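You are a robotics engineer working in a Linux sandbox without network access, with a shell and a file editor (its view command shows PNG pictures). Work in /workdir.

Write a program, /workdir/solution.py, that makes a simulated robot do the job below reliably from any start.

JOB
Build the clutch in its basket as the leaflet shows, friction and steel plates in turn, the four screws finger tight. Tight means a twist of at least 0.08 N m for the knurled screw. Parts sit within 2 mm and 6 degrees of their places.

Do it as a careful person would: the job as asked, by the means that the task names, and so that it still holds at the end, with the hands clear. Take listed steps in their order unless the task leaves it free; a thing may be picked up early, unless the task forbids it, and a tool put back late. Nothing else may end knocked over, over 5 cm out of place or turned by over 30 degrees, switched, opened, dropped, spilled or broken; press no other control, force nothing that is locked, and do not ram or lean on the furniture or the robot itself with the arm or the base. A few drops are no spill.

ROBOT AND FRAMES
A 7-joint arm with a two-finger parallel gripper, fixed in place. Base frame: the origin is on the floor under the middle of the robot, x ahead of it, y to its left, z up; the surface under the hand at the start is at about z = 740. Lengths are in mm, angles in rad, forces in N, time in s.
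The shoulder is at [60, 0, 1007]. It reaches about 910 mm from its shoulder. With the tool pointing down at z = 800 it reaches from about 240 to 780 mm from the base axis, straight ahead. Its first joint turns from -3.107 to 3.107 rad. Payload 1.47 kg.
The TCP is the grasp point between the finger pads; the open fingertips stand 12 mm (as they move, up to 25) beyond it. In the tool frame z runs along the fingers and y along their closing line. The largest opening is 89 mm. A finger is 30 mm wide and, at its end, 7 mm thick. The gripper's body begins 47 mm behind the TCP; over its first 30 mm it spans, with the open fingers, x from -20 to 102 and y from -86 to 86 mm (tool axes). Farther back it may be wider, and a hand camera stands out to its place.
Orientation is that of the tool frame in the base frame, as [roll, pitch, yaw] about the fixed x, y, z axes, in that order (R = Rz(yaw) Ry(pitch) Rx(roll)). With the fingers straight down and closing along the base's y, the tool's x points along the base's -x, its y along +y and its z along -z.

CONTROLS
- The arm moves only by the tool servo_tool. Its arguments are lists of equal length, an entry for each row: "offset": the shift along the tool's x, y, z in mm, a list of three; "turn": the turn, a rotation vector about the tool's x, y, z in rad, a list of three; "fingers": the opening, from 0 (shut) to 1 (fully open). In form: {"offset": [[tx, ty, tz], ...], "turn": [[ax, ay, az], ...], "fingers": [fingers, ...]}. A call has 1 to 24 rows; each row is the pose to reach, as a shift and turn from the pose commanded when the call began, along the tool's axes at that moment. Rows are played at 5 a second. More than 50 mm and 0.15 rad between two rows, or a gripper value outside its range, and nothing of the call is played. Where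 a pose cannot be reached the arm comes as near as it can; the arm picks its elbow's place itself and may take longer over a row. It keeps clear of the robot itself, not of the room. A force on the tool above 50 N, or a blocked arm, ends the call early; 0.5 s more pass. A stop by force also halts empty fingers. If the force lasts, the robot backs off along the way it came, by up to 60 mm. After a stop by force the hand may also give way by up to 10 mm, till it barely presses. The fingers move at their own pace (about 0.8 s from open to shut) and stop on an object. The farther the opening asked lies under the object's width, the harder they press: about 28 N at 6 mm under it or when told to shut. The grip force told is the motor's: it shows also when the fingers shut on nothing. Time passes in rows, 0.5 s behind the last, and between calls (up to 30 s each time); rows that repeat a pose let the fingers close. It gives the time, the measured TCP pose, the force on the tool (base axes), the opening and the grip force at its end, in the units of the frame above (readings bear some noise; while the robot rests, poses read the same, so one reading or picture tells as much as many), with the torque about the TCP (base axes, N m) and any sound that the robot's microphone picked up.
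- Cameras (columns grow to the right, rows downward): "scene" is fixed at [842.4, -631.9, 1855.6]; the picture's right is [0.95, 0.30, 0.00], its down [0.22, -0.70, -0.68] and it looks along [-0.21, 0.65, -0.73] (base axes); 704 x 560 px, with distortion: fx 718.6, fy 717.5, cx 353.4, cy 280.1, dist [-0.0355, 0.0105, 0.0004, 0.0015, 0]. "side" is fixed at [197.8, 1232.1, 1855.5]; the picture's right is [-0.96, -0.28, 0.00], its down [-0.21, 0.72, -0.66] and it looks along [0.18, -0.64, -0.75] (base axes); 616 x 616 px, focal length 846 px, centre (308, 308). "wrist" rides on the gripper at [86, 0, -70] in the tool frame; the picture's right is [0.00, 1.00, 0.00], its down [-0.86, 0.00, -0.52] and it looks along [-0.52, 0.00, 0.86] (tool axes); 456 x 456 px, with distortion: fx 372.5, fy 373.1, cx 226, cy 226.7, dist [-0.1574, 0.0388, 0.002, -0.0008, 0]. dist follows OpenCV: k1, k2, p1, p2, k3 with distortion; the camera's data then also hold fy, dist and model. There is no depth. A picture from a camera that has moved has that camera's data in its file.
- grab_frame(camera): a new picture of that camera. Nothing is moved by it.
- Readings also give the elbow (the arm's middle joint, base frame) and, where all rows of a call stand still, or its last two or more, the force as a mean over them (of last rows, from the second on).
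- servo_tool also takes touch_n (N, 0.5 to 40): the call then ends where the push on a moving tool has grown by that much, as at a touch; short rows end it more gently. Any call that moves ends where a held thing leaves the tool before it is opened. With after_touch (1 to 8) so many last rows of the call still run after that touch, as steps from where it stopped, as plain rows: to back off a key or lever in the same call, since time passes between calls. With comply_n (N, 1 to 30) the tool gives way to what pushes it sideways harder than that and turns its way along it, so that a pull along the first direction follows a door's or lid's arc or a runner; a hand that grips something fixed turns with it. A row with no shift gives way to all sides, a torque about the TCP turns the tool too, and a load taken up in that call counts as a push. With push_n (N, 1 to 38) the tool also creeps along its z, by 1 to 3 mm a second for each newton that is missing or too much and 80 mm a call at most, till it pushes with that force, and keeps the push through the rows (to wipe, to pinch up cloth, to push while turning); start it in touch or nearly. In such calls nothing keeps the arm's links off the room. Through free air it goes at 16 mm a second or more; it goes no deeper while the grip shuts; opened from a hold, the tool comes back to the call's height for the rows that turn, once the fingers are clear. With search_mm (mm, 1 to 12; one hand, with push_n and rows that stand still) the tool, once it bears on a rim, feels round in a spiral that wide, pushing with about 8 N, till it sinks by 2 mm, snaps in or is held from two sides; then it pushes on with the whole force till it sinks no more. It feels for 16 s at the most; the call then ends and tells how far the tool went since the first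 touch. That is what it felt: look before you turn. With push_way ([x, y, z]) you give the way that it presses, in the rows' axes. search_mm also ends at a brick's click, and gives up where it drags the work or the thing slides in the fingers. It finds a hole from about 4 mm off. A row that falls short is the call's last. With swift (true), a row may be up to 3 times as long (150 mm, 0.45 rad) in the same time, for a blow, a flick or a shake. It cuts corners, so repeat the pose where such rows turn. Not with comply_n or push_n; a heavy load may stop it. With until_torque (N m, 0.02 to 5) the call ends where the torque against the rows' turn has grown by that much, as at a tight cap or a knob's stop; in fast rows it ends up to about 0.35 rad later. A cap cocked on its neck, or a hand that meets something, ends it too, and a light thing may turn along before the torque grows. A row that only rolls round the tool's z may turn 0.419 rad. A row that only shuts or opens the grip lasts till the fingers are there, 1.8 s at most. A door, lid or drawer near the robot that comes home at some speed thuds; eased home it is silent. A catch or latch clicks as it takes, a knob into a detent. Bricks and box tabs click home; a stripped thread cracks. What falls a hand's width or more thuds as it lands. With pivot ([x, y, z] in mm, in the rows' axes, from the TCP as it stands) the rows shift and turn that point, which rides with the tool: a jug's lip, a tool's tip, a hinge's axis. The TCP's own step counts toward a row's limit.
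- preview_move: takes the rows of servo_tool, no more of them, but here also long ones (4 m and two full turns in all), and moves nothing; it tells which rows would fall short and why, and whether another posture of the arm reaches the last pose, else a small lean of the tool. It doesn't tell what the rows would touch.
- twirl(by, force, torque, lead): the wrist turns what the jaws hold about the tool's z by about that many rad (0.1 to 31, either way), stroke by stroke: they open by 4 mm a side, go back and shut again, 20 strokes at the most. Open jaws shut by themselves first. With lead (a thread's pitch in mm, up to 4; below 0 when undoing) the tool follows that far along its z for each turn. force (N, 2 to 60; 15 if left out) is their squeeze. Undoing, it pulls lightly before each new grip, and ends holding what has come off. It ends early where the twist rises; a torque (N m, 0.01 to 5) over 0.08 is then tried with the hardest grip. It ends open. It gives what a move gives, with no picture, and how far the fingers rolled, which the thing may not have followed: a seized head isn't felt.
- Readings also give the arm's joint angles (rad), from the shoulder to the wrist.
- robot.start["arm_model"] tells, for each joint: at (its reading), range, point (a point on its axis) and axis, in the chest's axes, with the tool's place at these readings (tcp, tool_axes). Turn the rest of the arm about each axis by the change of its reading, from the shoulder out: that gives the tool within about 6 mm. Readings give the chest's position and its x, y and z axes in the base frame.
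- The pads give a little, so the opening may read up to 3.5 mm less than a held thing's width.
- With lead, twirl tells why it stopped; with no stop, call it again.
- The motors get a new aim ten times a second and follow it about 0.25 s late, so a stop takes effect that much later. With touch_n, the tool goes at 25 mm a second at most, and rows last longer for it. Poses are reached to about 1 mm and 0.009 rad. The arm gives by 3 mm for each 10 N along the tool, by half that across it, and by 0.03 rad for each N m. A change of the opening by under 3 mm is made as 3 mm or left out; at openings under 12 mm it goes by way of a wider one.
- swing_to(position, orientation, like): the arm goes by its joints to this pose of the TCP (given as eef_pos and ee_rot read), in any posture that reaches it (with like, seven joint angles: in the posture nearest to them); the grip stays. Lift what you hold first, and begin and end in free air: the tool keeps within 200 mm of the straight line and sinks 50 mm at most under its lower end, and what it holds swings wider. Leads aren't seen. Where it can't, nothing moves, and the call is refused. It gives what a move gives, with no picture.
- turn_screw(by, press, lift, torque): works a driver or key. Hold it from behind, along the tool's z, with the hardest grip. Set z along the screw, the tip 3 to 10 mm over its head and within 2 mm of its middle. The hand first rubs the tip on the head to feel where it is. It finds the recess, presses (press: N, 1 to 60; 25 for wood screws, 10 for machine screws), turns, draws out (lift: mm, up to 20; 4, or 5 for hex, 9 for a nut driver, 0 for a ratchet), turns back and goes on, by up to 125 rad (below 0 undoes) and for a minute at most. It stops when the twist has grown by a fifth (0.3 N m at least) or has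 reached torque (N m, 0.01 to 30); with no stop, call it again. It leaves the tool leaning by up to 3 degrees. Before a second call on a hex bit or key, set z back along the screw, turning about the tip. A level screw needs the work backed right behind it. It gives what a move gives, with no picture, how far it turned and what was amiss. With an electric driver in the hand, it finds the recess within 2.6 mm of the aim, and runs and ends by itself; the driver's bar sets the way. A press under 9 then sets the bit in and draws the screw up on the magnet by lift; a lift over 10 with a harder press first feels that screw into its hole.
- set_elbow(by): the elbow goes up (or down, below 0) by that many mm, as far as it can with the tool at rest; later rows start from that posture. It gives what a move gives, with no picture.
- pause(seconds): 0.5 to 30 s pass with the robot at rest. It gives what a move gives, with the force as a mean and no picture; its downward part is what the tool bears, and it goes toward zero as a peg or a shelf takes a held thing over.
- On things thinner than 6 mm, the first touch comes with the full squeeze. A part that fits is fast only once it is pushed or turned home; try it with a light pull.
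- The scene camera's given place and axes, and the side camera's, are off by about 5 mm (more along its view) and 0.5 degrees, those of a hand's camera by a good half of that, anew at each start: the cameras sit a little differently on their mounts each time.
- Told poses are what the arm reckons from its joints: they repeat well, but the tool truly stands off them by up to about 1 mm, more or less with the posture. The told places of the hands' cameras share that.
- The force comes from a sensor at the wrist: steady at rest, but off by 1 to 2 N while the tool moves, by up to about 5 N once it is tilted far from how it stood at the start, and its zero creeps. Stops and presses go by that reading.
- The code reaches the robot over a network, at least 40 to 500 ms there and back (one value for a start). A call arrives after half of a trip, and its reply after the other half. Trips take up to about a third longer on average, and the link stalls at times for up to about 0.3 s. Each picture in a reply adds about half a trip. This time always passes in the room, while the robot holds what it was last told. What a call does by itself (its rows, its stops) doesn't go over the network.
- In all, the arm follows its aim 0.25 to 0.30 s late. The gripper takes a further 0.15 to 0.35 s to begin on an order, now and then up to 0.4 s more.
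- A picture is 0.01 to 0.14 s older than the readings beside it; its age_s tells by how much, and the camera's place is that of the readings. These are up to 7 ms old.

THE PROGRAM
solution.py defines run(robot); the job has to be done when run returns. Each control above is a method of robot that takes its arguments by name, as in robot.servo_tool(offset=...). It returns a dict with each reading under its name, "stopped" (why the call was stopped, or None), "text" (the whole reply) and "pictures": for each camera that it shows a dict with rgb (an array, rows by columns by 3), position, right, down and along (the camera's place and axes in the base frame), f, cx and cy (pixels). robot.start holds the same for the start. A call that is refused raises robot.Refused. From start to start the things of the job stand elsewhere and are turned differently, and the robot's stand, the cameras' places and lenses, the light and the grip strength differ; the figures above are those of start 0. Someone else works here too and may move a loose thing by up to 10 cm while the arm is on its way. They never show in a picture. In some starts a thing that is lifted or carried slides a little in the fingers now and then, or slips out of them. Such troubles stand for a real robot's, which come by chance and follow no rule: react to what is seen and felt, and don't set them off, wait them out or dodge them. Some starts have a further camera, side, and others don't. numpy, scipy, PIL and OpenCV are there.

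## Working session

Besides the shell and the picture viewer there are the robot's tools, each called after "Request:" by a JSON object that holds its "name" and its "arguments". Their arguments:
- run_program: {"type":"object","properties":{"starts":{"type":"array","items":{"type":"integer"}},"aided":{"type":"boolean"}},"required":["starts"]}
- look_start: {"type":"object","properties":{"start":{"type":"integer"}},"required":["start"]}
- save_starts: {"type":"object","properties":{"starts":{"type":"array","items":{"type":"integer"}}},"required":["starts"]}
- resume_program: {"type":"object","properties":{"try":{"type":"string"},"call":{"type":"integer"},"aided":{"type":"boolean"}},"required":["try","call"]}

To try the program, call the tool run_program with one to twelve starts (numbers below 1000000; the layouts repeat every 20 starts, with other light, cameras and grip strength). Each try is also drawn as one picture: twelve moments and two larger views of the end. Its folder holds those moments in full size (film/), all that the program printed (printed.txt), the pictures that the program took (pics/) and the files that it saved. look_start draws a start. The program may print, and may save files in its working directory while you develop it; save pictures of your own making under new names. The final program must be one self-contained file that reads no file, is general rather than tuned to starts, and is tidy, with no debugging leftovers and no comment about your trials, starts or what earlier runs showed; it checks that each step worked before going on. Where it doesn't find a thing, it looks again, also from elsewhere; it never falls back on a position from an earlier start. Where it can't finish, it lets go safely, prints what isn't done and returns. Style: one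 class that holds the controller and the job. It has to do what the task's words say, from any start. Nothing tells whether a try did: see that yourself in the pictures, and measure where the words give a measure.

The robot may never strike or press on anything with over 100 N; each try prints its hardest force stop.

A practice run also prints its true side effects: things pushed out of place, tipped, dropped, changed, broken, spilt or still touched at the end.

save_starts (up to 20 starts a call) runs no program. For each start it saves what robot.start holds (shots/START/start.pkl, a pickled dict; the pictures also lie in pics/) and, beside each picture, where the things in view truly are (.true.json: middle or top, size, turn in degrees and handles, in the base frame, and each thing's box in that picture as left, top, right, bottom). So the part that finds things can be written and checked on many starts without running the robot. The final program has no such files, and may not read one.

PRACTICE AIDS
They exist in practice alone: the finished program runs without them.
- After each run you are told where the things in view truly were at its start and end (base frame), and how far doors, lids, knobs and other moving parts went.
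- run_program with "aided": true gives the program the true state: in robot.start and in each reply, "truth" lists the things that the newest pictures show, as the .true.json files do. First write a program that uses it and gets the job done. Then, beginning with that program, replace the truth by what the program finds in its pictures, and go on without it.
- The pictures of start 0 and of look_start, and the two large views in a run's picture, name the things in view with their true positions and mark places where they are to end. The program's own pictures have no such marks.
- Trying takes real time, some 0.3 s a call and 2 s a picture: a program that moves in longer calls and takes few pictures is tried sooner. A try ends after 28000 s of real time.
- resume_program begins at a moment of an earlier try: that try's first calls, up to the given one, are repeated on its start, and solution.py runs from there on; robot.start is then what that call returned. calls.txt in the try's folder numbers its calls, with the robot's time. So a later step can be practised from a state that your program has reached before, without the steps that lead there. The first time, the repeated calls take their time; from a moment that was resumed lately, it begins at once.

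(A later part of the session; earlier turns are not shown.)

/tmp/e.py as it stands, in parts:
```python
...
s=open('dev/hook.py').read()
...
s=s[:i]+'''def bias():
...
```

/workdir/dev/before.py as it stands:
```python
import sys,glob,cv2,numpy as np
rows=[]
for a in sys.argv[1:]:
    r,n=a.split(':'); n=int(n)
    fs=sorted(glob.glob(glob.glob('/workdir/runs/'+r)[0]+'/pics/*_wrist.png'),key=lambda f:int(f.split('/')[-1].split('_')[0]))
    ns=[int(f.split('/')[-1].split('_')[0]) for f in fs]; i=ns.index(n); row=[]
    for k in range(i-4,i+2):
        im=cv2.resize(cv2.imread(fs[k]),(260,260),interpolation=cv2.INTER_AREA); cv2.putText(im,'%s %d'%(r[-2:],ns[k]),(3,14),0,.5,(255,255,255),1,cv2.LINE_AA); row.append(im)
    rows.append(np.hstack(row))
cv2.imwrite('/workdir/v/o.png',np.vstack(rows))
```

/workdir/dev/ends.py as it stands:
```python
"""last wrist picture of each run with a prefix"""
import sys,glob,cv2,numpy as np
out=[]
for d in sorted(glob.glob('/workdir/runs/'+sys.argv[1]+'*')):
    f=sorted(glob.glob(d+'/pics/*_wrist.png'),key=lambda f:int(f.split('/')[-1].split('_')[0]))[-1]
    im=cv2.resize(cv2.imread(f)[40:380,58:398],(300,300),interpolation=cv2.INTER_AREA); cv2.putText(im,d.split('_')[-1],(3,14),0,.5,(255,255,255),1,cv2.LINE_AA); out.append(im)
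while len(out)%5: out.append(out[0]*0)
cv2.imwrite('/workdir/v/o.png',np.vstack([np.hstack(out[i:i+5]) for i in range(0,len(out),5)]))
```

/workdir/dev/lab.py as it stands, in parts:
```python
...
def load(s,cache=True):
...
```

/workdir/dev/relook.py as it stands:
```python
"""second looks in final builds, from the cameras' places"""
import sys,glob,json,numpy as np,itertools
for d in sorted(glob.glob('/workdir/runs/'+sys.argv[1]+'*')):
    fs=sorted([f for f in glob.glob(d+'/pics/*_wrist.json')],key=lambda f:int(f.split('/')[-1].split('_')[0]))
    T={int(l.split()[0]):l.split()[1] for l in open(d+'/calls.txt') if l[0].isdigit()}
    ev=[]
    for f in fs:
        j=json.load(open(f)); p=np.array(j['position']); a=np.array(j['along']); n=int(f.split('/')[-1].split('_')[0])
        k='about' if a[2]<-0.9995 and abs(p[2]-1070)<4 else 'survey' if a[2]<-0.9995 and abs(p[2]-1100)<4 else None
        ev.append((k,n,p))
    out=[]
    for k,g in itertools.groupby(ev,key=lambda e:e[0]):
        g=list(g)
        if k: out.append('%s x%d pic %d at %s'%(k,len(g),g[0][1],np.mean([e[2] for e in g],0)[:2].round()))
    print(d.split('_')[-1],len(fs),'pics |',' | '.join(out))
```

Request:
{"name": "run_program", "arguments": {"starts": [100,101,103,104,106,107,108,109,110,117]}}

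```text
start 100: the program ran to its end; ended at 2633 s after 1626 calls; force stops 0; side effects: none; picture: runs/045_start100/film.png
truly, at the start (base frame, mm): thrust washer middle [503.0, 457.0, 758.0], turned -45.0 degrees; clutch hub middle [473.0, 243.0, 761.0], turned -142.0 degrees; friction plate middle [184.0, 523.0, 757.0], turned -25.0 degrees; steel plate middle [694.0, 108.0, 757.0], turned -46.0 degrees; friction plate middle [283.0, 416.0, 757.0], turned -21.0 degrees; steel plate middle [795.0, 2.0, 757.0], turned -39.0 degrees; friction plate middle [299.0, 629.0, 757.0], turned -17.0 degrees; steel plate middle [908.0, 110.0, 757.0], turned -32.0 degrees; friction plate middle [397.0, 521.0, 757.0], turned -13.0 degrees; push pin middle [726.0, 386.0, 763.0], turned -107.0 degrees; thrust bearing middle [719.0, 317.0, 769.0], turned -45.0 degrees; pressure plate middle [807.0, 216.0, 761.0], turned -41.0 degrees; clutch spring middle [449.0, 345.0, 755.0], turned 54.0 degrees; clutch spring middle [562.0, 434.0, 765.0], turned 96.0 degrees; clutch spring middle [520.0, 292.0, 751.0], turned 139.0 degrees; clutch spring middle [360.0, 268.0, 755.0], turned 86.0 degrees
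truly, at the end (base frame, mm): thrust washer middle [587.0, 361.0, 786.0], turned -150.0 degrees; clutch hub middle [587.0, 361.0, 809.0], turned -134.0 degrees; friction plate middle [587.0, 361.0, 794.0], turned -135.0 degrees; steel plate middle [587.0, 361.0, 801.0], turned 46.0 degrees; friction plate middle [587.0, 361.0, 798.0], turned -90.0 degrees; steel plate middle [587.0, 361.0, 796.0], turned 46.0 degrees; friction plate middle [587.0, 361.0, 808.0], turned -90.0 degrees; steel plate middle [587.0, 361.0, 806.0], turned -44.0 degrees; friction plate middle [587.0, 361.0, 803.0], turned -90.0 degrees; push pin middle [587.0, 361.0, 812.0], turned -134.0 degrees; thrust bearing middle [586.0, 361.0, 810.0], turned -36.0 degrees; pressure plate middle [587.0, 361.0, 812.0], turned -43.0 degrees; clutch spring middle [614.0, 361.0, 814.0], turned 14.0 degrees; clutch spring middle [560.0, 360.0, 814.0], turned -174.0 degrees; clutch spring middle [586.0, 387.0, 814.0], turned -125.0 degrees; clutch spring middle [587.0, 334.0, 814.0], turned 125.0 degrees
The clutch is built and its four screws are tight.

start 101: the program ran to its end; ended at 2662 s after 1535 calls; force stops 0; side effects: none; picture: runs/045_start101/film.png
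truly, at the start (base frame, mm): thrust washer middle [467.0, 351.0, 758.0], turned -45.0 degrees; clutch hub middle [428.0, 120.0, 761.0], turned -54.0 degrees; friction plate middle [147.0, 394.0, 757.0], turned -22.0 degrees; steel plate middle [604.0, -19.0, 757.0], turned -45.0 degrees; friction plate middle [250.0, 290.0, 757.0], turned -18.0 degrees; steel plate middle [707.0, -121.0, 757.0], turned -38.0 degrees; friction plate middle [257.0, 504.0, 757.0], turned -14.0 degrees; steel plate middle [817.0, -10.0, 757.0], turned -31.0 degrees; friction plate middle [361.0, 401.0, 757.0], turned -10.0 degrees; push pin middle [554.0, -113.0, 763.0], turned -59.0 degrees; thrust bearing middle [662.0, 188.0, 769.0], turned -46.0 degrees; pressure plate middle [713.0, 92.0, 761.0], turned -40.0 degrees; clutch spring middle [412.0, 243.0, 755.0], turned 151.0 degrees; clutch spring middle [345.0, 168.0, 749.0], turned 39.0 degrees; clutch spring middle [564.0, 175.0, 765.0], turned -99.0 degrees; clutch spring middle [650.0, 366.0, 755.0], turned 142.0 degrees
truly, at the end (base frame, mm): thrust washer middle [552.0, 254.0, 786.0], turned 12.0 degrees; clutch hub middle [551.0, 254.0, 809.0], turned -44.0 degrees; friction plate middle [551.0, 255.0, 794.0], turned -135.0 degrees; steel plate middle [551.0, 254.0, 801.0], turned 16.0 degrees; friction plate middle [551.0, 255.0, 798.0], turned -90.0 degrees; steel plate middle [551.0, 254.0, 796.0], turned 16.0 degrees; friction plate middle [551.0, 255.0, 803.0], turned -90.0 degrees; steel plate middle [551.0, 254.0, 806.0], turned 46.0 degrees; friction plate middle [551.0, 255.0, 808.0], turned -90.0 degrees; push pin middle [552.0, 255.0, 812.0], turned -45.0 degrees; thrust bearing middle [552.0, 255.0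, 810.0], turned -27.0 degrees; pressure plate middle [552.0, 254.0, 812.0], turned 46.0 degrees; clutch spring middle [552.0, 227.0, 814.0], turned -146.0 degrees; clutch spring middle [578.0, 255.0, 814.0], turned -9.0 degrees; clutch spring middle [525.0, 254.0, 814.0], turned -160.0 degrees; clutch spring middle [551.0, 281.0, 814.0], turned -124.0 degrees
The clutch is built and its four screws are tight.

start 103: the program ran to its end; ended at 2597 s after 1503 calls; force stops 0; side effects: none; picture: runs/045_start103/film.png
truly, at the start (base frame, mm): thrust washer middle [503.0, 458.0, 758.0], turned -45.0 degrees; clutch hub middle [463.0, 222.0, 761.0], turned -171.0 degrees; friction plate middle [196.0, 507.0, 757.0], turned -22.0 degrees; steel plate middle [666.0, 32.0, 757.0], turned -40.0 degrees; friction plate middle [301.0, 406.0, 757.0], turned -18.0 degrees; steel plate middle [777.0, -63.0, 757.0], turned -33.0 degrees; friction plate middle [305.0, 619.0, 757.0], turned -14.0 degrees; steel plate middle [878.0, 56.0, 757.0], turned -26.0 degrees; friction plate middle [410.0, 518.0, 757.0], turned -10.0 degrees; push pin middle [726.0, 415.0, 763.0], turned 92.0 degrees; thrust bearing middle [794.0, 373.0, 769.0], turned -46.0 degrees; pressure plate middle [767.0, 151.0, 761.0], turned -35.0 degrees; clutch spring middle [468.0, 328.0, 749.0], turned -87.0 degrees; clutch spring middle [664.0, 429.0, 755.0], turned -159.0 degrees; clutch spring middle [390.0, 312.0, 763.0], turned -12.0 degrees; clutch spring middle [512.0, 415.0, 753.0], turned -150.0 degrees
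truly, at the end (base frame, mm): thrust washer middle [587.0, 361.0, 786.0], turned -138.0 degrees; clutch hub middle [587.0, 361.0, 809.0], turned 134.0 degrees; friction plate middle [587.0, 361.0, 794.0], turned -135.0 degrees; steel plate middle [587.0, 361.0, 801.0], turned 45.0 degrees; friction plate middle [587.0, 361.0, 798.0], turned -90.0 degrees; steel plate middle [587.0, 361.0, 796.0], turned 45.0 degrees; friction plate middle [587.0, 361.0, 808.0], turned -90.0 degrees; steel plate middle [587.0, 361.0, 806.0], turned 45.0 degrees; friction plate middle [587.0, 361.0, 803.0], turned -90.0 degrees; push pin middle [587.0, 361.0, 812.0], turned 66.0 degrees; thrust bearing middle [587.0, 360.0, 810.0], turned -16.0 degrees; pressure plate middle [587.0, 361.0, 812.0], turned -45.0 degrees; clutch spring middle [614.0, 361.0, 814.0], turned -135.0 degrees; clutch spring middle [587.0, 388.0, 814.0], turned -80.0 degrees; clutch spring middle [587.0, 334.0, 814.0], turned 34.0 degrees; clutch spring middle [560.0, 361.0, 814.0], turned 7.0 degrees
The clutch is built and its four screws are tight.

start 104: the program ran to its end; ended at 2307 s after 1475 calls; force stops 0; side effects: none; picture: runs/045_start104/film.png
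truly, at the start (base frame, mm): thrust washer middle [467.0, 493.0, 758.0], turned -45.0 degrees; clutch hub middle [441.0, 284.0, 761.0], turned 46.0 degrees; friction plate middle [148.0, 545.0, 757.0], turned -22.0 degrees; steel plate middle [610.0, 122.0, 757.0], turned -44.0 degrees; friction plate middle [252.0, 443.0, 757.0], turned -18.0 degrees; steel plate middle [716.0, 21.0, 757.0], turned -37.0 degrees; friction plate middle [258.0, 656.0, 757.0], turned -14.0 degrees; steel plate middle [824.0, 134.0, 757.0], turned -30.0 degrees; friction plate middle [362.0, 554.0, 757.0], turned -10.0 degrees; push pin middle [793.0, 386.0, 763.0], turned 154.0 degrees; thrust bearing middle [674.0, 349.0, 769.0], turned -46.0 degrees; pressure plate middle [718.0, 235.0, 761.0], turned -39.0 degrees; clutch spring middle [503.0, 81.0, 755.0], turned 81.0 degrees; clutch spring middle [449.0, 418.0, 755.0], turned -61.0 degrees; clutch spring middle [381.0, 377.0, 763.0], turned 152.0 degrees; clutch spring middle [681.0, 431.0, 755.0], turned -62.0 degrees
truly, at the end (base frame, mm): thrust washer middle [552.0, 396.0, 786.0], turned -130.0 degrees; clutch hub middle [552.0, 396.0, 809.0], turned 46.0 degrees; friction plate middle [552.0, 396.0, 794.0], turned -135.0 degrees; steel plate middle [552.0, 396.0, 801.0], turned 45.0 degrees; friction plate middle [552.0, 396.0, 798.0], turned -135.0 degrees; steel plate middle [552.0, 396.0, 796.0], turned 45.0 degrees; friction plate middle [552.0, 396.0, 803.0], turned -135.0 degrees; steel plate middle [552.0, 396.0, 806.0], turned 45.0 degrees; friction plate middle [552.0, 396.0, 808.0], turned -90.0 degrees; push pin middle [552.0, 396.0, 812.0], turned 128.0 degrees; thrust bearing middle [552.0, 395.0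, 810.0], turned -35.0 degrees; pressure plate middle [552.0, 396.0, 812.0], turned -43.0 degrees; clutch spring middle [551.0, 423.0, 814.0], turned 158.0 degrees; clutch spring middle [552.0, 370.0, 814.0], turned 58.0 degrees; clutch spring middle [525.0, 395.0, 814.0], turned 104.0 degrees; clutch spring middle [578.0, 397.0, 814.0], turned -90.0 degrees
The clutch is built and its four screws are tight.

start 106: the program ran to its end; ended at 2250 s after 1387 calls; force stops 0; side effects: none; picture: runs/045_start106/film.png
truly, at the start (base frame, mm): thrust washer middle [364.0, 517.0, 758.0], turned -47.0 degrees; clutch hub middle [296.0, 280.0, 761.0], turned -27.0 degrees; friction plate middle [41.0, 588.0, 757.0], turned -17.0 degrees; steel plate middle [490.0, 148.0, 757.0], turned -49.0 degrees; friction plate middle [154.0, 496.0, 757.0], turned -13.0 degrees; steel plate middle [586.0, 38.0, 757.0], turned -42.0 degrees; friction plate middle [140.0, 709.0, 757.0], turned -9.0 degrees; steel plate middle [704.0, 140.0, 757.0], turned -35.0 degrees; friction plate middle [253.0, 617.0, 757.0], turned -5.0 degrees; push pin middle [706.0, 324.0, 763.0], turned 102.0 degrees; thrust bearing middle [547.0, 364.0, 769.0], turned -44.0 degrees; pressure plate middle [608.0, 251.0, 761.0], turned -44.0 degrees; clutch spring middle [352.0, 384.0, 755.0], turned 158.0 degrees; clutch spring middle [327.0, 462.0, 763.0], turned -79.0 degrees; clutch spring middle [194.0, 346.0, 763.0], turned -46.0 degrees; clutch spring middle [508.0, 525.0, 755.0], turned -100.0 degrees
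truly, at the end (base frame, mm): thrust washer middle [446.0, 431.0, 786.0], turned 36.0 degrees; clutch hub middle [446.0, 431.0, 809.0], turned 45.0 degrees; friction plate middle [446.0, 431.0, 794.0], turned -90.0 degrees; steel plate middle [446.0, 431.0, 801.0], turned 46.0 degrees; friction plate middle [446.0, 431.0, 798.0], turned -90.0 degrees; steel plate middle [446.0, 431.0, 796.0], turned 46.0 degrees; friction plate middle [446.0, 431.0, 808.0], turned -90.0 degrees; steel plate middle [446.0, 431.0, 806.0], turned 46.0 degrees; friction plate middle [446.0, 431.0, 803.0], turned -90.0 degrees; push pin middle [445.0, 431.0, 812.0], turned -113.0 degrees; thrust bearing middle [445.0, 431.0, 810.0], turned 47.0 degrees; pressure plate middle [446.0, 431.0, 812.0], turned -44.0 degrees; clutch spring middle [446.0, 405.0, 814.0], turned -145.0 degrees; clutch spring middle [419.0, 431.0, 814.0], turned -139.0 degrees; clutch spring middle [472.0, 432.0, 814.0], turned -122.0 degrees; clutch spring middle [445.0, 458.0, 814.0], turned -55.0 degrees
The clutch is built and its four screws are tight.

start 107: the program ran to its end; ended at 2802 s after 1533 calls; force stops 0; side effects: none; picture: runs/045_start107/film.png
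truly, at the start (base frame, mm): thrust washer middle [538.0, 351.0, 758.0], turned -45.0 degrees; clutch hub middle [485.0, 146.0, 761.0], turned -41.0 degrees; friction plate middle [232.0, 417.0, 757.0], turned -26.0 degrees; steel plate middle [672.0, -28.0, 757.0], turned -45.0 degrees; friction plate middle [329.0, 308.0, 757.0], turned -22.0 degrees; steel plate middle [776.0, -131.0, 757.0], turned -38.0 degrees; friction plate middle [349.0, 521.0, 757.0], turned -18.0 degrees; steel plate middle [886.0, -21.0, 757.0], turned -31.0 degrees; friction plate middle [446.0, 412.0, 757.0], turned -14.0 degrees; push pin middle [646.0, 156.0, 763.0], turned -69.0 degrees; thrust bearing middle [741.0, 192.0, 769.0], turned -45.0 degrees; pressure plate middle [783.0, 83.0, 761.0], turned -40.0 degrees; clutch spring middle [513.0, 243.0, 755.0], turned 144.0 degrees; clutch spring middle [439.0, 70.0, 755.0], turned 26.0 degrees; clutch spring middle [696.0, 279.0, 765.0], turned -29.0 degrees; clutch spring middle [390.0, 137.0, 749.0], turned -24.0 degrees
truly, at the end (base frame, mm): thrust washer middle [623.0, 255.0, 786.0], turned 24.0 degrees; clutch hub middle [622.0, 254.0, 809.0], turned -45.0 degrees; friction plate middle [622.0, 255.0, 798.0], turned -135.0 degrees; steel plate middle [622.0, 254.0, 801.0], turned 45.0 degrees; friction plate middle [622.0, 255.0, 794.0], turned -90.0 degrees; steel plate middle [622.0, 254.0, 796.0], turned 45.0 degrees; friction plate middle [622.0, 255.0, 803.0], turned -90.0 degrees; steel plate middle [622.0, 254.0, 806.0], turned 45.0 degrees; friction plate middle [622.0, 255.0, 808.0], turned -90.0 degrees; push pin middle [622.0, 255.0, 812.0], turned -50.0 degrees; thrust bearing middle [622.0, 255.0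, 810.0], turned -13.0 degrees; pressure plate middle [622.0, 255.0, 812.0], turned -45.0 degrees; clutch spring middle [622.0, 228.0, 814.0], turned -156.0 degrees; clutch spring middle [649.0, 255.0, 814.0], turned 12.0 degrees; clutch spring middle [595.0, 254.0, 814.0], turned 79.0 degrees; clutch spring middle [622.0, 282.0, 814.0], turned 19.0 degrees
The clutch is built and its four screws are tight.

start 108: the program ran to its end; ended at 2653 s after 1557 calls; force stops 0; side effects: none; picture: runs/045_start108/film.png
truly, at the start (base frame, mm): thrust washer middle [503.0, 458.0, 758.0], turned -45.0 degrees; clutch hub middle [462.0, 230.0, 761.0], turned -46.0 degrees; friction plate middle [179.0, 542.0, 757.0], turned -29.0 degrees; steel plate middle [688.0, 114.0, 757.0], turned -44.0 degrees; friction plate middle [270.0, 428.0, 757.0], turned -25.0 degrees; steel plate middle [793.0, 12.0, 757.0], turned -37.0 degrees; friction plate middle [300.0, 640.0, 757.0], turned -21.0 degrees; steel plate middle [902.0, 124.0, 757.0], turned -30.0 degrees; friction plate middle [392.0, 526.0, 757.0], turned -17.0 degrees; push pin middle [634.0, 495.0, 763.0], turned -10.0 degrees; thrust bearing middle [706.0, 298.0, 769.0], turned -45.0 degrees; pressure plate middle [797.0, 226.0, 761.0], turned -39.0 degrees; clutch spring middle [321.0, 249.0, 755.0], turned 116.0 degrees; clutch spring middle [558.0, 462.0, 753.0], turned 42.0 degrees; clutch spring middle [422.0, 149.0, 755.0], turned 19.0 degrees; clutch spring middle [650.0, 439.0, 748.0], turned -45.0 degrees
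truly, at the end (base frame, mm): thrust washer middle [587.0, 360.0, 786.0], turned -144.0 degrees; clutch hub middle [587.0, 361.0, 809.0], turned -43.0 degrees; friction plate middle [587.0, 361.0, 798.0], turned -134.0 degrees; steel plate middle [587.0, 361.0, 801.0], turned 46.0 degrees; friction plate middle [587.0, 361.0, 794.0], turned -89.0 degrees; steel plate middle [587.0, 361.0, 796.0], turned 46.0 degrees; friction plate middle [587.0, 361.0, 808.0], turned -89.0 degrees; steel plate middle [587.0, 361.0, 806.0], turned -44.0 degrees; friction plate middle [587.0, 361.0, 803.0], turned -89.0 degrees; push pin middle [587.0, 361.0, 812.0], turned -49.0 degrees; thrust bearing middle [587.0, 361.0, 810.0], turned -33.0 degrees; pressure plate middle [587.0, 361.0, 812.0], turned -43.0 degrees; clutch spring middle [588.0, 334.0, 814.0], turned 166.0 degrees; clutch spring middle [560.0, 360.0, 814.0], turned -83.0 degrees; clutch spring middle [586.0, 387.0, 814.0], turned 81.0 degrees; clutch spring middle [614.0, 362.0, 814.0], turned 22.0 degrees
The clutch is built and its four screws are tight.

start 109: the program ran to its end; ended at 2540 s after 1486 calls; force stops 0; side effects: none; picture: runs/045_start109/film.png
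truly, at the start (base frame, mm): thrust washer middle [396.0, 422.0, 758.0], turned -45.0 degrees; clutch hub middle [366.0, 193.0, 761.0], turned -67.0 degrees; friction plate middle [78.0, 499.0, 757.0], turned -27.0 degrees; steel plate middle [531.0, 43.0, 757.0], turned -45.0 degrees; friction plate middle [174.0, 389.0, 757.0], turned -23.0 degrees; steel plate middle [634.0, -60.0, 757.0], turned -38.0 degrees; friction plate middle [196.0, 601.0, 757.0], turned -19.0 degrees; steel plate middle [745.0, 50.0, 757.0], turned -31.0 degrees; friction plate middle [291.0, 491.0, 757.0], turned -15.0 degrees; push pin middle [674.0, 281.0, 763.0], turned -15.0 degrees; thrust bearing middle [600.0, 263.0, 769.0], turned -45.0 degrees; pressure plate middle [641.0, 153.0, 761.0], turned -40.0 degrees; clutch spring middle [264.0, 279.0, 763.0], turned -106.0 degrees; clutch spring middle [543.0, 261.0, 757.0], turned 19.0 degrees; clutch spring middle [422.0, 399.0, 753.0], turned 70.0 degrees; clutch spring middle [566.0, 450.0, 755.0], turned -140.0 degrees
truly, at the end (base frame, mm): thrust washer middle [481.0, 325.0, 786.0], turned -139.0 degrees; clutch hub middle [481.0, 326.0, 809.0], turned -134.0 degrees; friction plate middle [481.0, 325.0, 794.0], turned -134.0 degrees; steel plate middle [481.0, 325.0, 801.0], turned 46.0 degrees; friction plate middle [481.0, 325.0, 798.0], turned -89.0 degrees; steel plate middle [481.0, 325.0, 796.0], turned 46.0 degrees; friction plate middle [481.0, 325.0, 808.0], turned -89.0 degrees; steel plate middle [481.0, 325.0, 806.0], turned 46.0 degrees; friction plate middle [481.0, 325.0, 803.0], turned -89.0 degrees; push pin middle [481.0, 325.0, 812.0], turned -75.0 degrees; thrust bearing middle [481.0, 325.0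, 810.0], turned -31.0 degrees; pressure plate middle [481.0, 325.0, 812.0], turned -44.0 degrees; clutch spring middle [508.0, 326.0, 814.0], turned 174.0 degrees; clutch spring middle [481.0, 299.0, 814.0], turned -167.0 degrees; clutch spring middle [480.0, 352.0, 814.0], turned 4.0 degrees; clutch spring middle [454.0, 325.0, 814.0], turned 7.0 degrees
The clutch is built and its four screws are tight.

start 110: the program ran to its end; ended at 2624 s after 1438 calls; force stops 0; side effects: none; picture: runs/045_start110/film.png
truly, at the start (base frame, mm): thrust washer middle [397.0, 422.0, 758.0], turned -45.0 degrees; clutch hub middle [368.0, 210.0, 761.0], turned 45.0 degrees; friction plate middle [71.0, 480.0, 757.0], turned -15.0 degrees; steel plate middle [528.0, 15.0, 757.0], turned -41.0 degrees; friction plate middle [186.0, 390.0, 757.0], turned -11.0 degrees; steel plate middle [638.0, -81.0, 757.0], turned -34.0 degrees; friction plate middle [166.0, 603.0, 757.0], turned -7.0 degrees; steel plate middle [740.0, 36.0, 757.0], turned -27.0 degrees; friction plate middle [281.0, 514.0, 757.0], turned -3.0 degrees; push pin middle [591.0, 327.0, 763.0], turned 39.0 degrees; thrust bearing middle [600.0, 263.0, 769.0], turned -45.0 degrees; pressure plate middle [630.0, 132.0, 761.0], turned -36.0 degrees; clutch spring middle [278.0, 178.0, 755.0], turned 72.0 degrees; clutch spring middle [472.0, 206.0, 748.0], turned -11.0 degrees; clutch spring middle [408.0, 266.0, 750.0], turned 149.0 degrees; clutch spring middle [258.0, 219.0, 755.0], turned -14.0 degrees
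truly, at the end (base frame, mm): thrust washer middle [481.0, 325.0, 786.0], turned -144.0 degrees; clutch hub middle [481.0, 325.0, 809.0], turned 45.0 degrees; friction plate middle [481.0, 325.0, 794.0], turned -135.0 degrees; steel plate middle [481.0, 325.0, 801.0], turned 46.0 degrees; friction plate middle [481.0, 325.0, 798.0], turned -135.0 degrees; steel plate middle [481.0, 325.0, 796.0], turned 46.0 degrees; friction plate middle [481.0, 325.0, 803.0], turned -90.0 degrees; steel plate middle [481.0, 325.0, 806.0], turned 46.0 degrees; friction plate middle [481.0, 325.0, 808.0], turned -90.0 degrees; push pin middle [481.0, 325.0, 812.0], turned 14.0 degrees; thrust bearing middle [481.0, 325.0, 810.0], turned -27.0 degrees; pressure plate middle [481.0, 325.0, 812.0], turned -44.0 degrees; clutch spring middle [482.0, 298.0, 814.0], turned 124.0 degrees; clutch spring middle [508.0, 326.0, 814.0], turned -36.0 degrees; clutch spring middle [454.0, 324.0, 814.0], turned -138.0 degrees; clutch spring middle [480.0, 351.0, 814.0], turned 36.0 degrees
The clutch is built and its four screws are tight.

start 117: the program ran to its end; ended at 2714 s after 1551 calls; force stops 0; side effects: none; picture: runs/045_start117/film.png
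truly, at the start (base frame, mm): thrust washer middle [467.0, 422.0, 758.0], turned -45.0 degrees; clutch hub middle [453.0, 197.0, 761.0], turned -151.0 degrees; friction plate middle [149.0, 500.0, 757.0], turned -26.0 degrees; steel plate middle [606.0, 14.0, 757.0], turned -39.0 degrees; friction plate middle [246.0, 391.0, 757.0], turned -22.0 degrees; steel plate middle [720.0, -77.0, 757.0], turned -32.0 degrees; friction plate middle [266.0, 603.0, 757.0], turned -18.0 degrees; steel plate middle [818.0, 44.0, 757.0], turned -25.0 degrees; friction plate middle [363.0, 494.0, 757.0], turned -14.0 degrees; push pin middle [686.0, 389.0, 763.0], turned 124.0 degrees; thrust bearing middle [670.0, 263.0, 769.0], turned -45.0 degrees; pressure plate middle [704.0, 136.0, 761.0], turned -34.0 degrees; clutch spring middle [308.0, 263.0, 763.0], turned -45.0 degrees; clutch spring middle [453.0, 357.0, 753.0], turned 103.0 degrees; clutch spring middle [630.0, 428.0, 755.0], turned 22.0 degrees; clutch spring middle [359.0, 242.0, 755.0], turned 147.0 degrees
truly, at the end (base frame, mm): thrust washer middle [552.0, 325.0, 786.0], turned 25.0 degrees; clutch hub middle [551.0, 325.0, 809.0], turned -134.0 degrees; friction plate middle [552.0, 325.0, 798.0], turned -134.0 degrees; steel plate middle [551.0, 325.0, 801.0], turned 46.0 degrees; friction plate middle [552.0, 325.0, 794.0], turned -90.0 degrees; steel plate middle [551.0, 325.0, 796.0], turned 46.0 degrees; friction plate middle [552.0, 325.0, 808.0], turned -89.0 degrees; steel plate middle [551.0, 325.0, 806.0], turned 46.0 degrees; friction plate middle [552.0, 325.0, 803.0], turned -89.0 degrees; push pin middle [552.0, 325.0, 812.0], turned 98.0 degrees; thrust bearing middle [552.0, 326.0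, 810.0], turned -39.0 degrees; pressure plate middle [551.0, 326.0, 812.0], turned -44.0 degrees; clutch spring middle [524.0, 326.0, 814.0], turned -87.0 degrees; clutch spring middle [551.0, 299.0, 814.0], turned 22.0 degrees; clutch spring middle [550.0, 353.0, 814.0], turned 67.0 degrees; clutch spring middle [578.0, 326.0, 814.0], turned 103.0 degrees
The clutch is built and its four screws are tight.
```

```bash
cd /workdir && cmp solution.py runs/045_start100/solution.py && echo "solution.py is the file that ran"; python3 dev/ends.py 045_ && cp v/o.png v/ends45.png; python3 dev/relook.py 045_; for d in runs/045_*; do echo $d $(grep -c twirl $d/calls.txt) twirls; done
```

```text
solution.py is the file that ran
start100 255 pics | survey x10 pic 44 at [549. 326.] | survey x18 pic 256 at [526. 318.]
start101 221 pics | survey x10 pic 43 at [516. 219.]
start103 220 pics | survey x10 pic 39 at [549. 324.]
start104 215 pics | survey x10 pic 38 at [517. 359.]
start106 209 pics | survey x10 pic 42 at [411. 397.] | about x4 pic 809 at [361. 394.]
start107 245 pics | survey x10 pic 44 at [580. 220.] | survey x17 pic 248 at [534. 227.]
start108 223 pics | survey x10 pic 41 at [550. 326.]
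start109 226 pics | survey x10 pic 38 at [445. 290.] | about x4 pic 888 at [574. 459.]
start110 209 pics | survey x10 pic 44 at [445. 290.]
start117 234 pics | survey x10 pic 43 at [516. 290.] | about x4 pic 1421 at [451. 229.]
runs/045_start100 4 twirls
runs/045_start101 4 twirls
runs/045_start103 4 twirls
runs/045_start104 4 twirls
runs/045_start106 5 twirls
runs/045_start107 4 twirls
runs/045_start108 4 twirls
runs/045_start109 4 twirls
runs/045_start110 4 twirls
runs/045_start117 4 twirls
```

View /workdir/v/ends45.png

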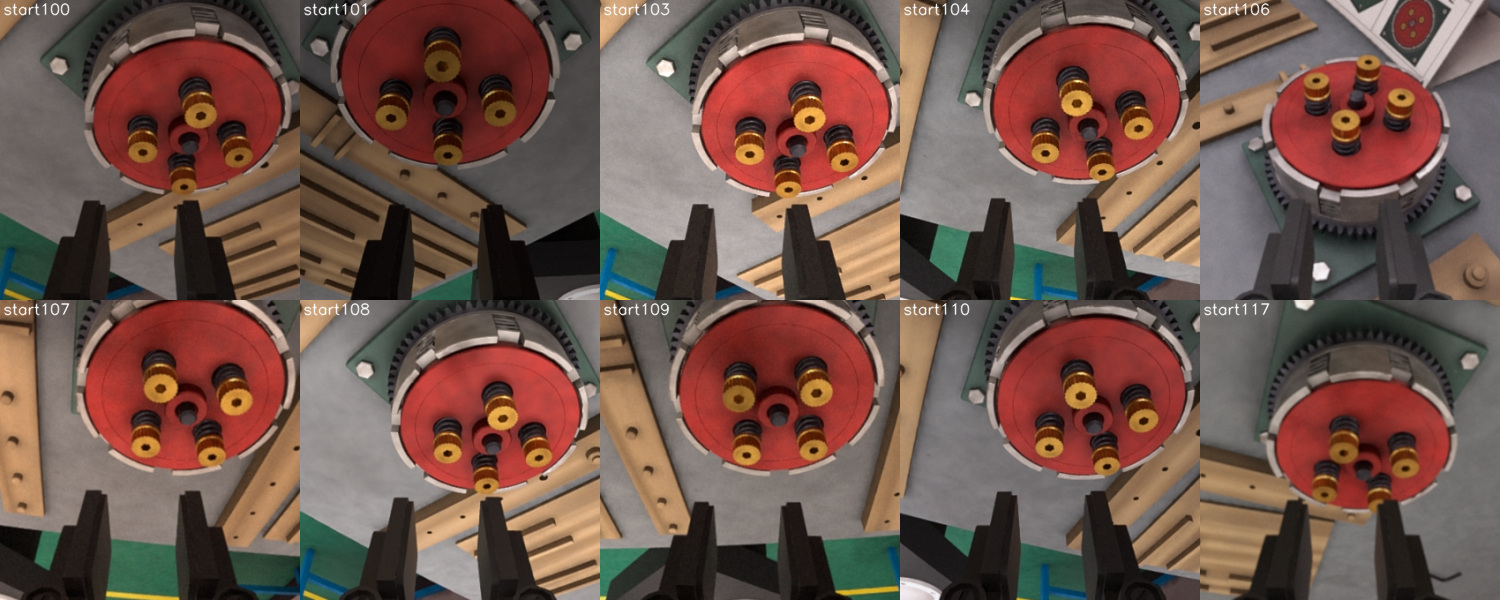

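```bash
cd /workdir && python3 dev/before.py 045_start106:809 045_start109:888 045_start117:1421 && cp v/o.png v/ev3.png; grep -nE "#.*(start [0-9]|trial|run |debug|TODO)" solution.py; grep -nE "open\(|pickle|truth|print\(" solution.py; grep -n "^class \|^def run" solution.py
```

```text
1956:            print(f"The hand could not be taken clear: {refusal}")
1961:            print("The clutch is built and its four screws are tight.")
1963:            print(f"Not finished: {trouble}. Not built in: {', '.join(ORDER[len(self.built):]) or 'nothing'}. "
1210:class ClutchBuilder:
1968:def run(robot):
```

View /workdir/v/ev3.png

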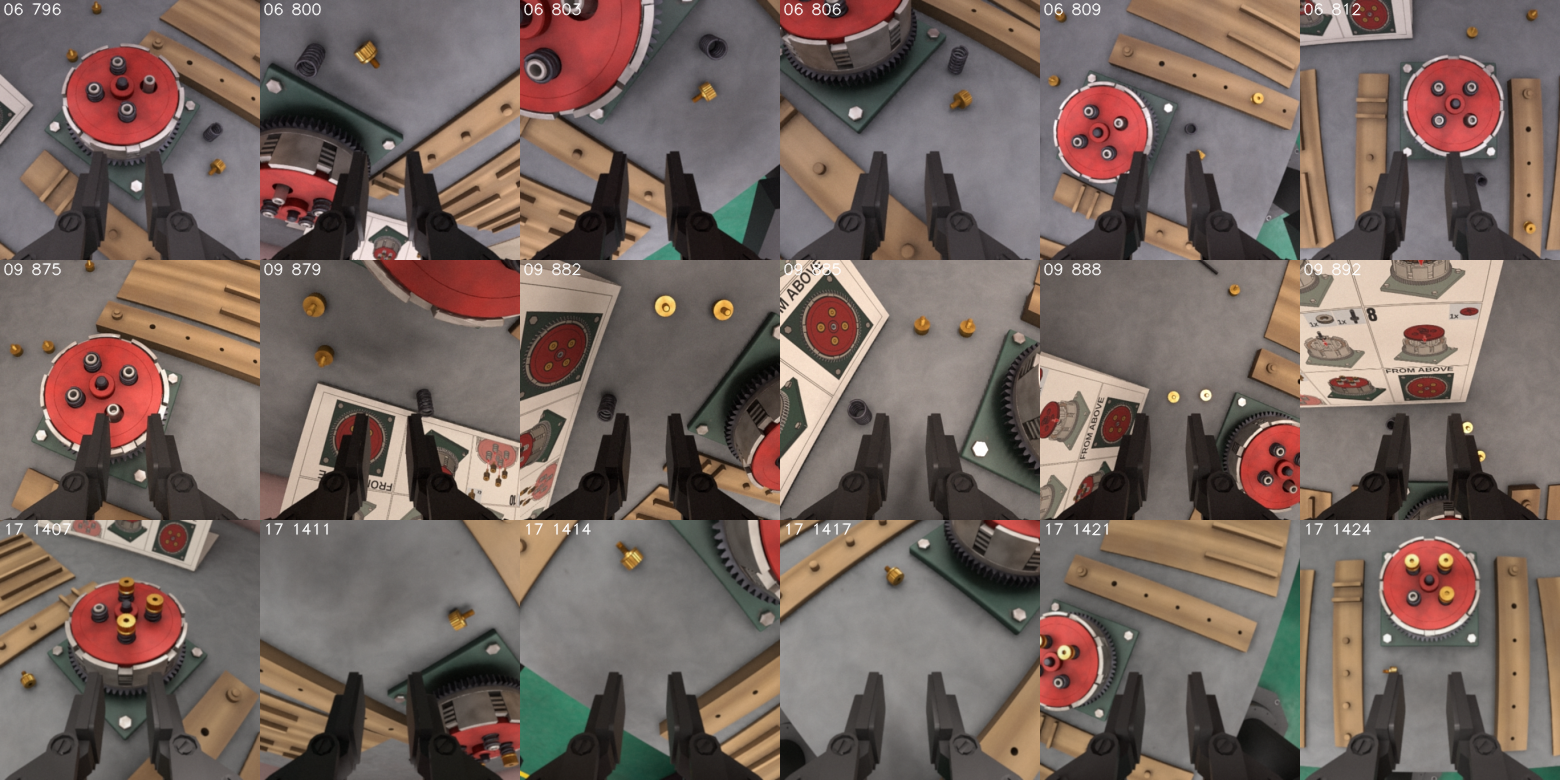

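```bash
cd /workdir && cat > dev/reseat.py <<'E'
import sys,glob,json,numpy as np,itertools
B={100:(587,361),101:(552,255),103:(587,361),104:(552,396),106:(446,431),107:(622,255),108:(587,361),109:(481,325),110:(481,325),117:(552,325)}
for d in sorted(glob.glob('/workdir/runs/045_*')):
    b=np.array(B[int(d.split('start')[-1])]); num=lambda f:int(f.split('/')[-1].split('_')[0])
    V=[]
    for f in sorted(glob.glob(d+'/pics/*_wrist.json'),key=num):
        j=json.load(open(f)); r,dn,a=(np.array(j[k]) for k in('right','down','along')); x=-0.856*dn-0.518*a; z=-0.518*dn+0.856*a
        V.append((num(f),np.array(j['position'])-86*x+70*z,z))
    groups=[]; cur=[]
    def meet(g):
        A=sum(np.eye(3)-np.outer(v[2],v[2]) for v in g)+1e-6*np.eye(3); p=np.linalg.solve(A,sum((np.eye(3)-np.outer(v[2],v[2]))@v[1] for v in g))
        return p,max(np.linalg.norm(np.cross(p-v[1],v[2])) for v in g)
    over=[]
    for v in V:
        t=np.arange(95,200.)[:,None]; P=v[1]+t*v[2]; over.append(bool(((np.linalg.norm(P[:,:2]-b,axis=1)<62)&(abs(P[:,2]-820)<15)).any()))
    long=[]; n=0
    for k,g in itertools.groupby(zip(over,V),key=lambda e:e[0]):
        g=[e[1][0] for e in g]
        if k and g[0]>40 and len(g)>=2:
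            n+=1
            if len(g)>3: long.append((g[0],len(g)))
    print(d[-3:],'inspections',n,'longer stays',long)
E
python3 dev/reseat.py
```

```text
100 inspections 24 longer stays []
101 inspections 26 longer stays [(221, 4)]
103 inspections 24 longer stays []
104 inspections 24 longer stays []
106 inspections 24 longer stays []
107 inspections 24 longer stays []
108 inspections 25 longer stays []
109 inspections 24 longer stays []
110 inspections 24 longer stays []
117 inspections 24 longer stays []
```

```bash
cd /workdir && cat >> dev/reseat.py <<'E'
    if d[-3:] in('101','108'):
        print([(g[0],len(g)) for k,g in ((k,[e[1][0] for e in g]) for k,g in itertools.groupby(zip(over,V),key=lambda e:e[0])) if k and g[0]>40 and len(g)>=2])
E
python3 dev/reseat.py | grep "^\["; cat dev/show.py; python3 dev/show.py 045_start101 185 300
```

```text
[(221, 4), (295, 2), (333, 2), (375, 2), (418, 2), (460, 2), (500, 2), (543, 2), (582, 2), (620, 2), (661, 2), (706, 2), (747, 2), (772, 3), (828, 2), (870, 2), (915, 2), (961, 2), (1046, 2), (1124, 2), (1217, 2), (1286, 2), (1361, 2), (1433, 2), (1523, 2), (1599, 2)]
[(216, 2), (255, 2), (295, 2), (341, 2), (383, 2), (421, 2), (464, 2), (507, 2), (540, 2), (581, 2), (624, 2), (667, 2), (698, 3), (801, 2), (844, 2), (889, 2), (939, 2), (1019, 2), (1098, 2), (1188, 2), (1269, 2), (1349, 2), (1424, 2), (1548, 2), (1623, 2)]
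import sys,glob,cv2,numpy as np
d=glob.glob('/workdir/runs/'+sys.argv[1])[0]; a,b=int(sys.argv[2]),int(sys.argv[3]); S=int(sys.argv[4]) if len(sys.argv)>4 else 380; C=1560//S
fs=sorted(glob.glob(d+'/pics/*_wrist.png'),key=lambda f:int(f.split('/')[-1].split('_')[0])); out=[]
for f in fs:
    n=int(f.split('/')[-1].split('_')[0])
    if a<=n<=b:
        im=cv2.resize(cv2.imread(f),(S,S),interpolation=cv2.INTER_AREA); cv2.putText(im,str(n),(3,14),0,.5,(255,255,255),1,cv2.LINE_AA); out.append(im)
while len(out)%C: out.append(out[0]*0)
cv2.imwrite('/workdir/v/o.png',np.vstack([np.hstack(out[i:i+C]) for i in range(0,len(out),C)]))
```

View /workdir/v/o.png

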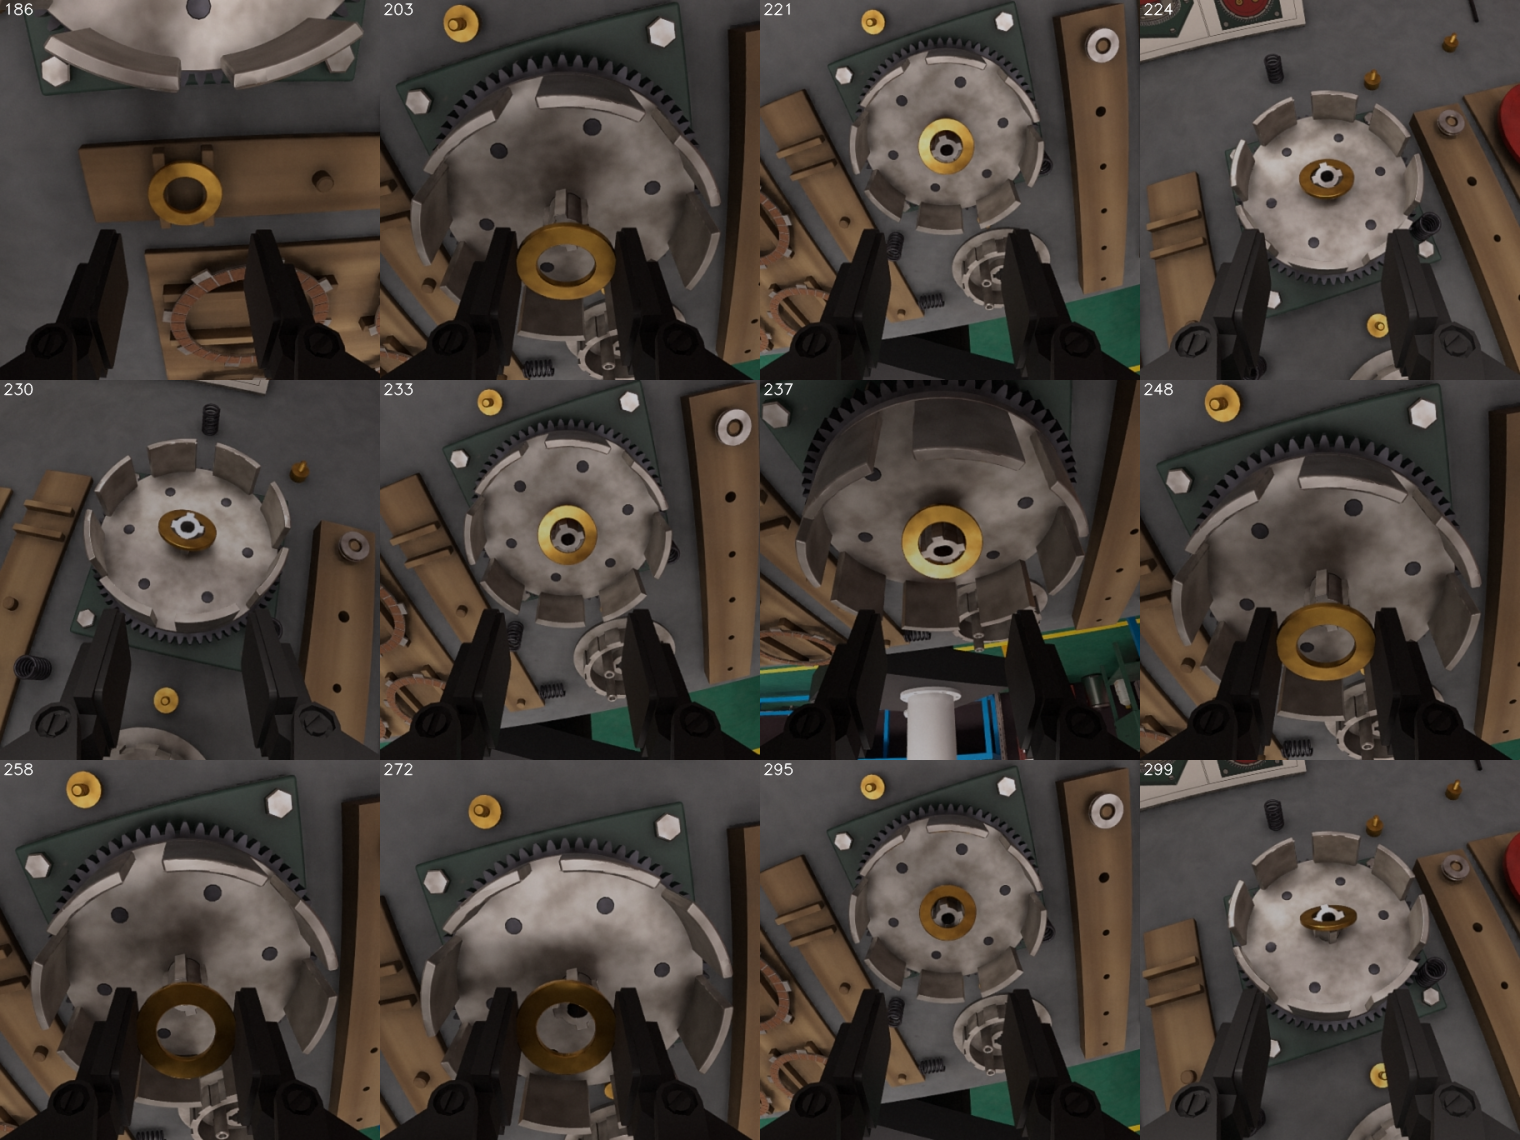

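```bash
cd /workdir && python3 dev/show.py 045_start101 300 378 260 && cp v/o.png v/a.png; python3 dev/show.py 045_start108 660 805 260 && cp v/o.png v/b.png; python3 dev/show.py 045_start101 745 832 260 && cp v/o.png v/c.png; python3 -c "
import cv2,numpy as np
cv2.imwrite('v/o.png',np.vstack([cv2.imread('v/%s.png'%k) for k in 'acb']))"
```

```text
(no output)
```

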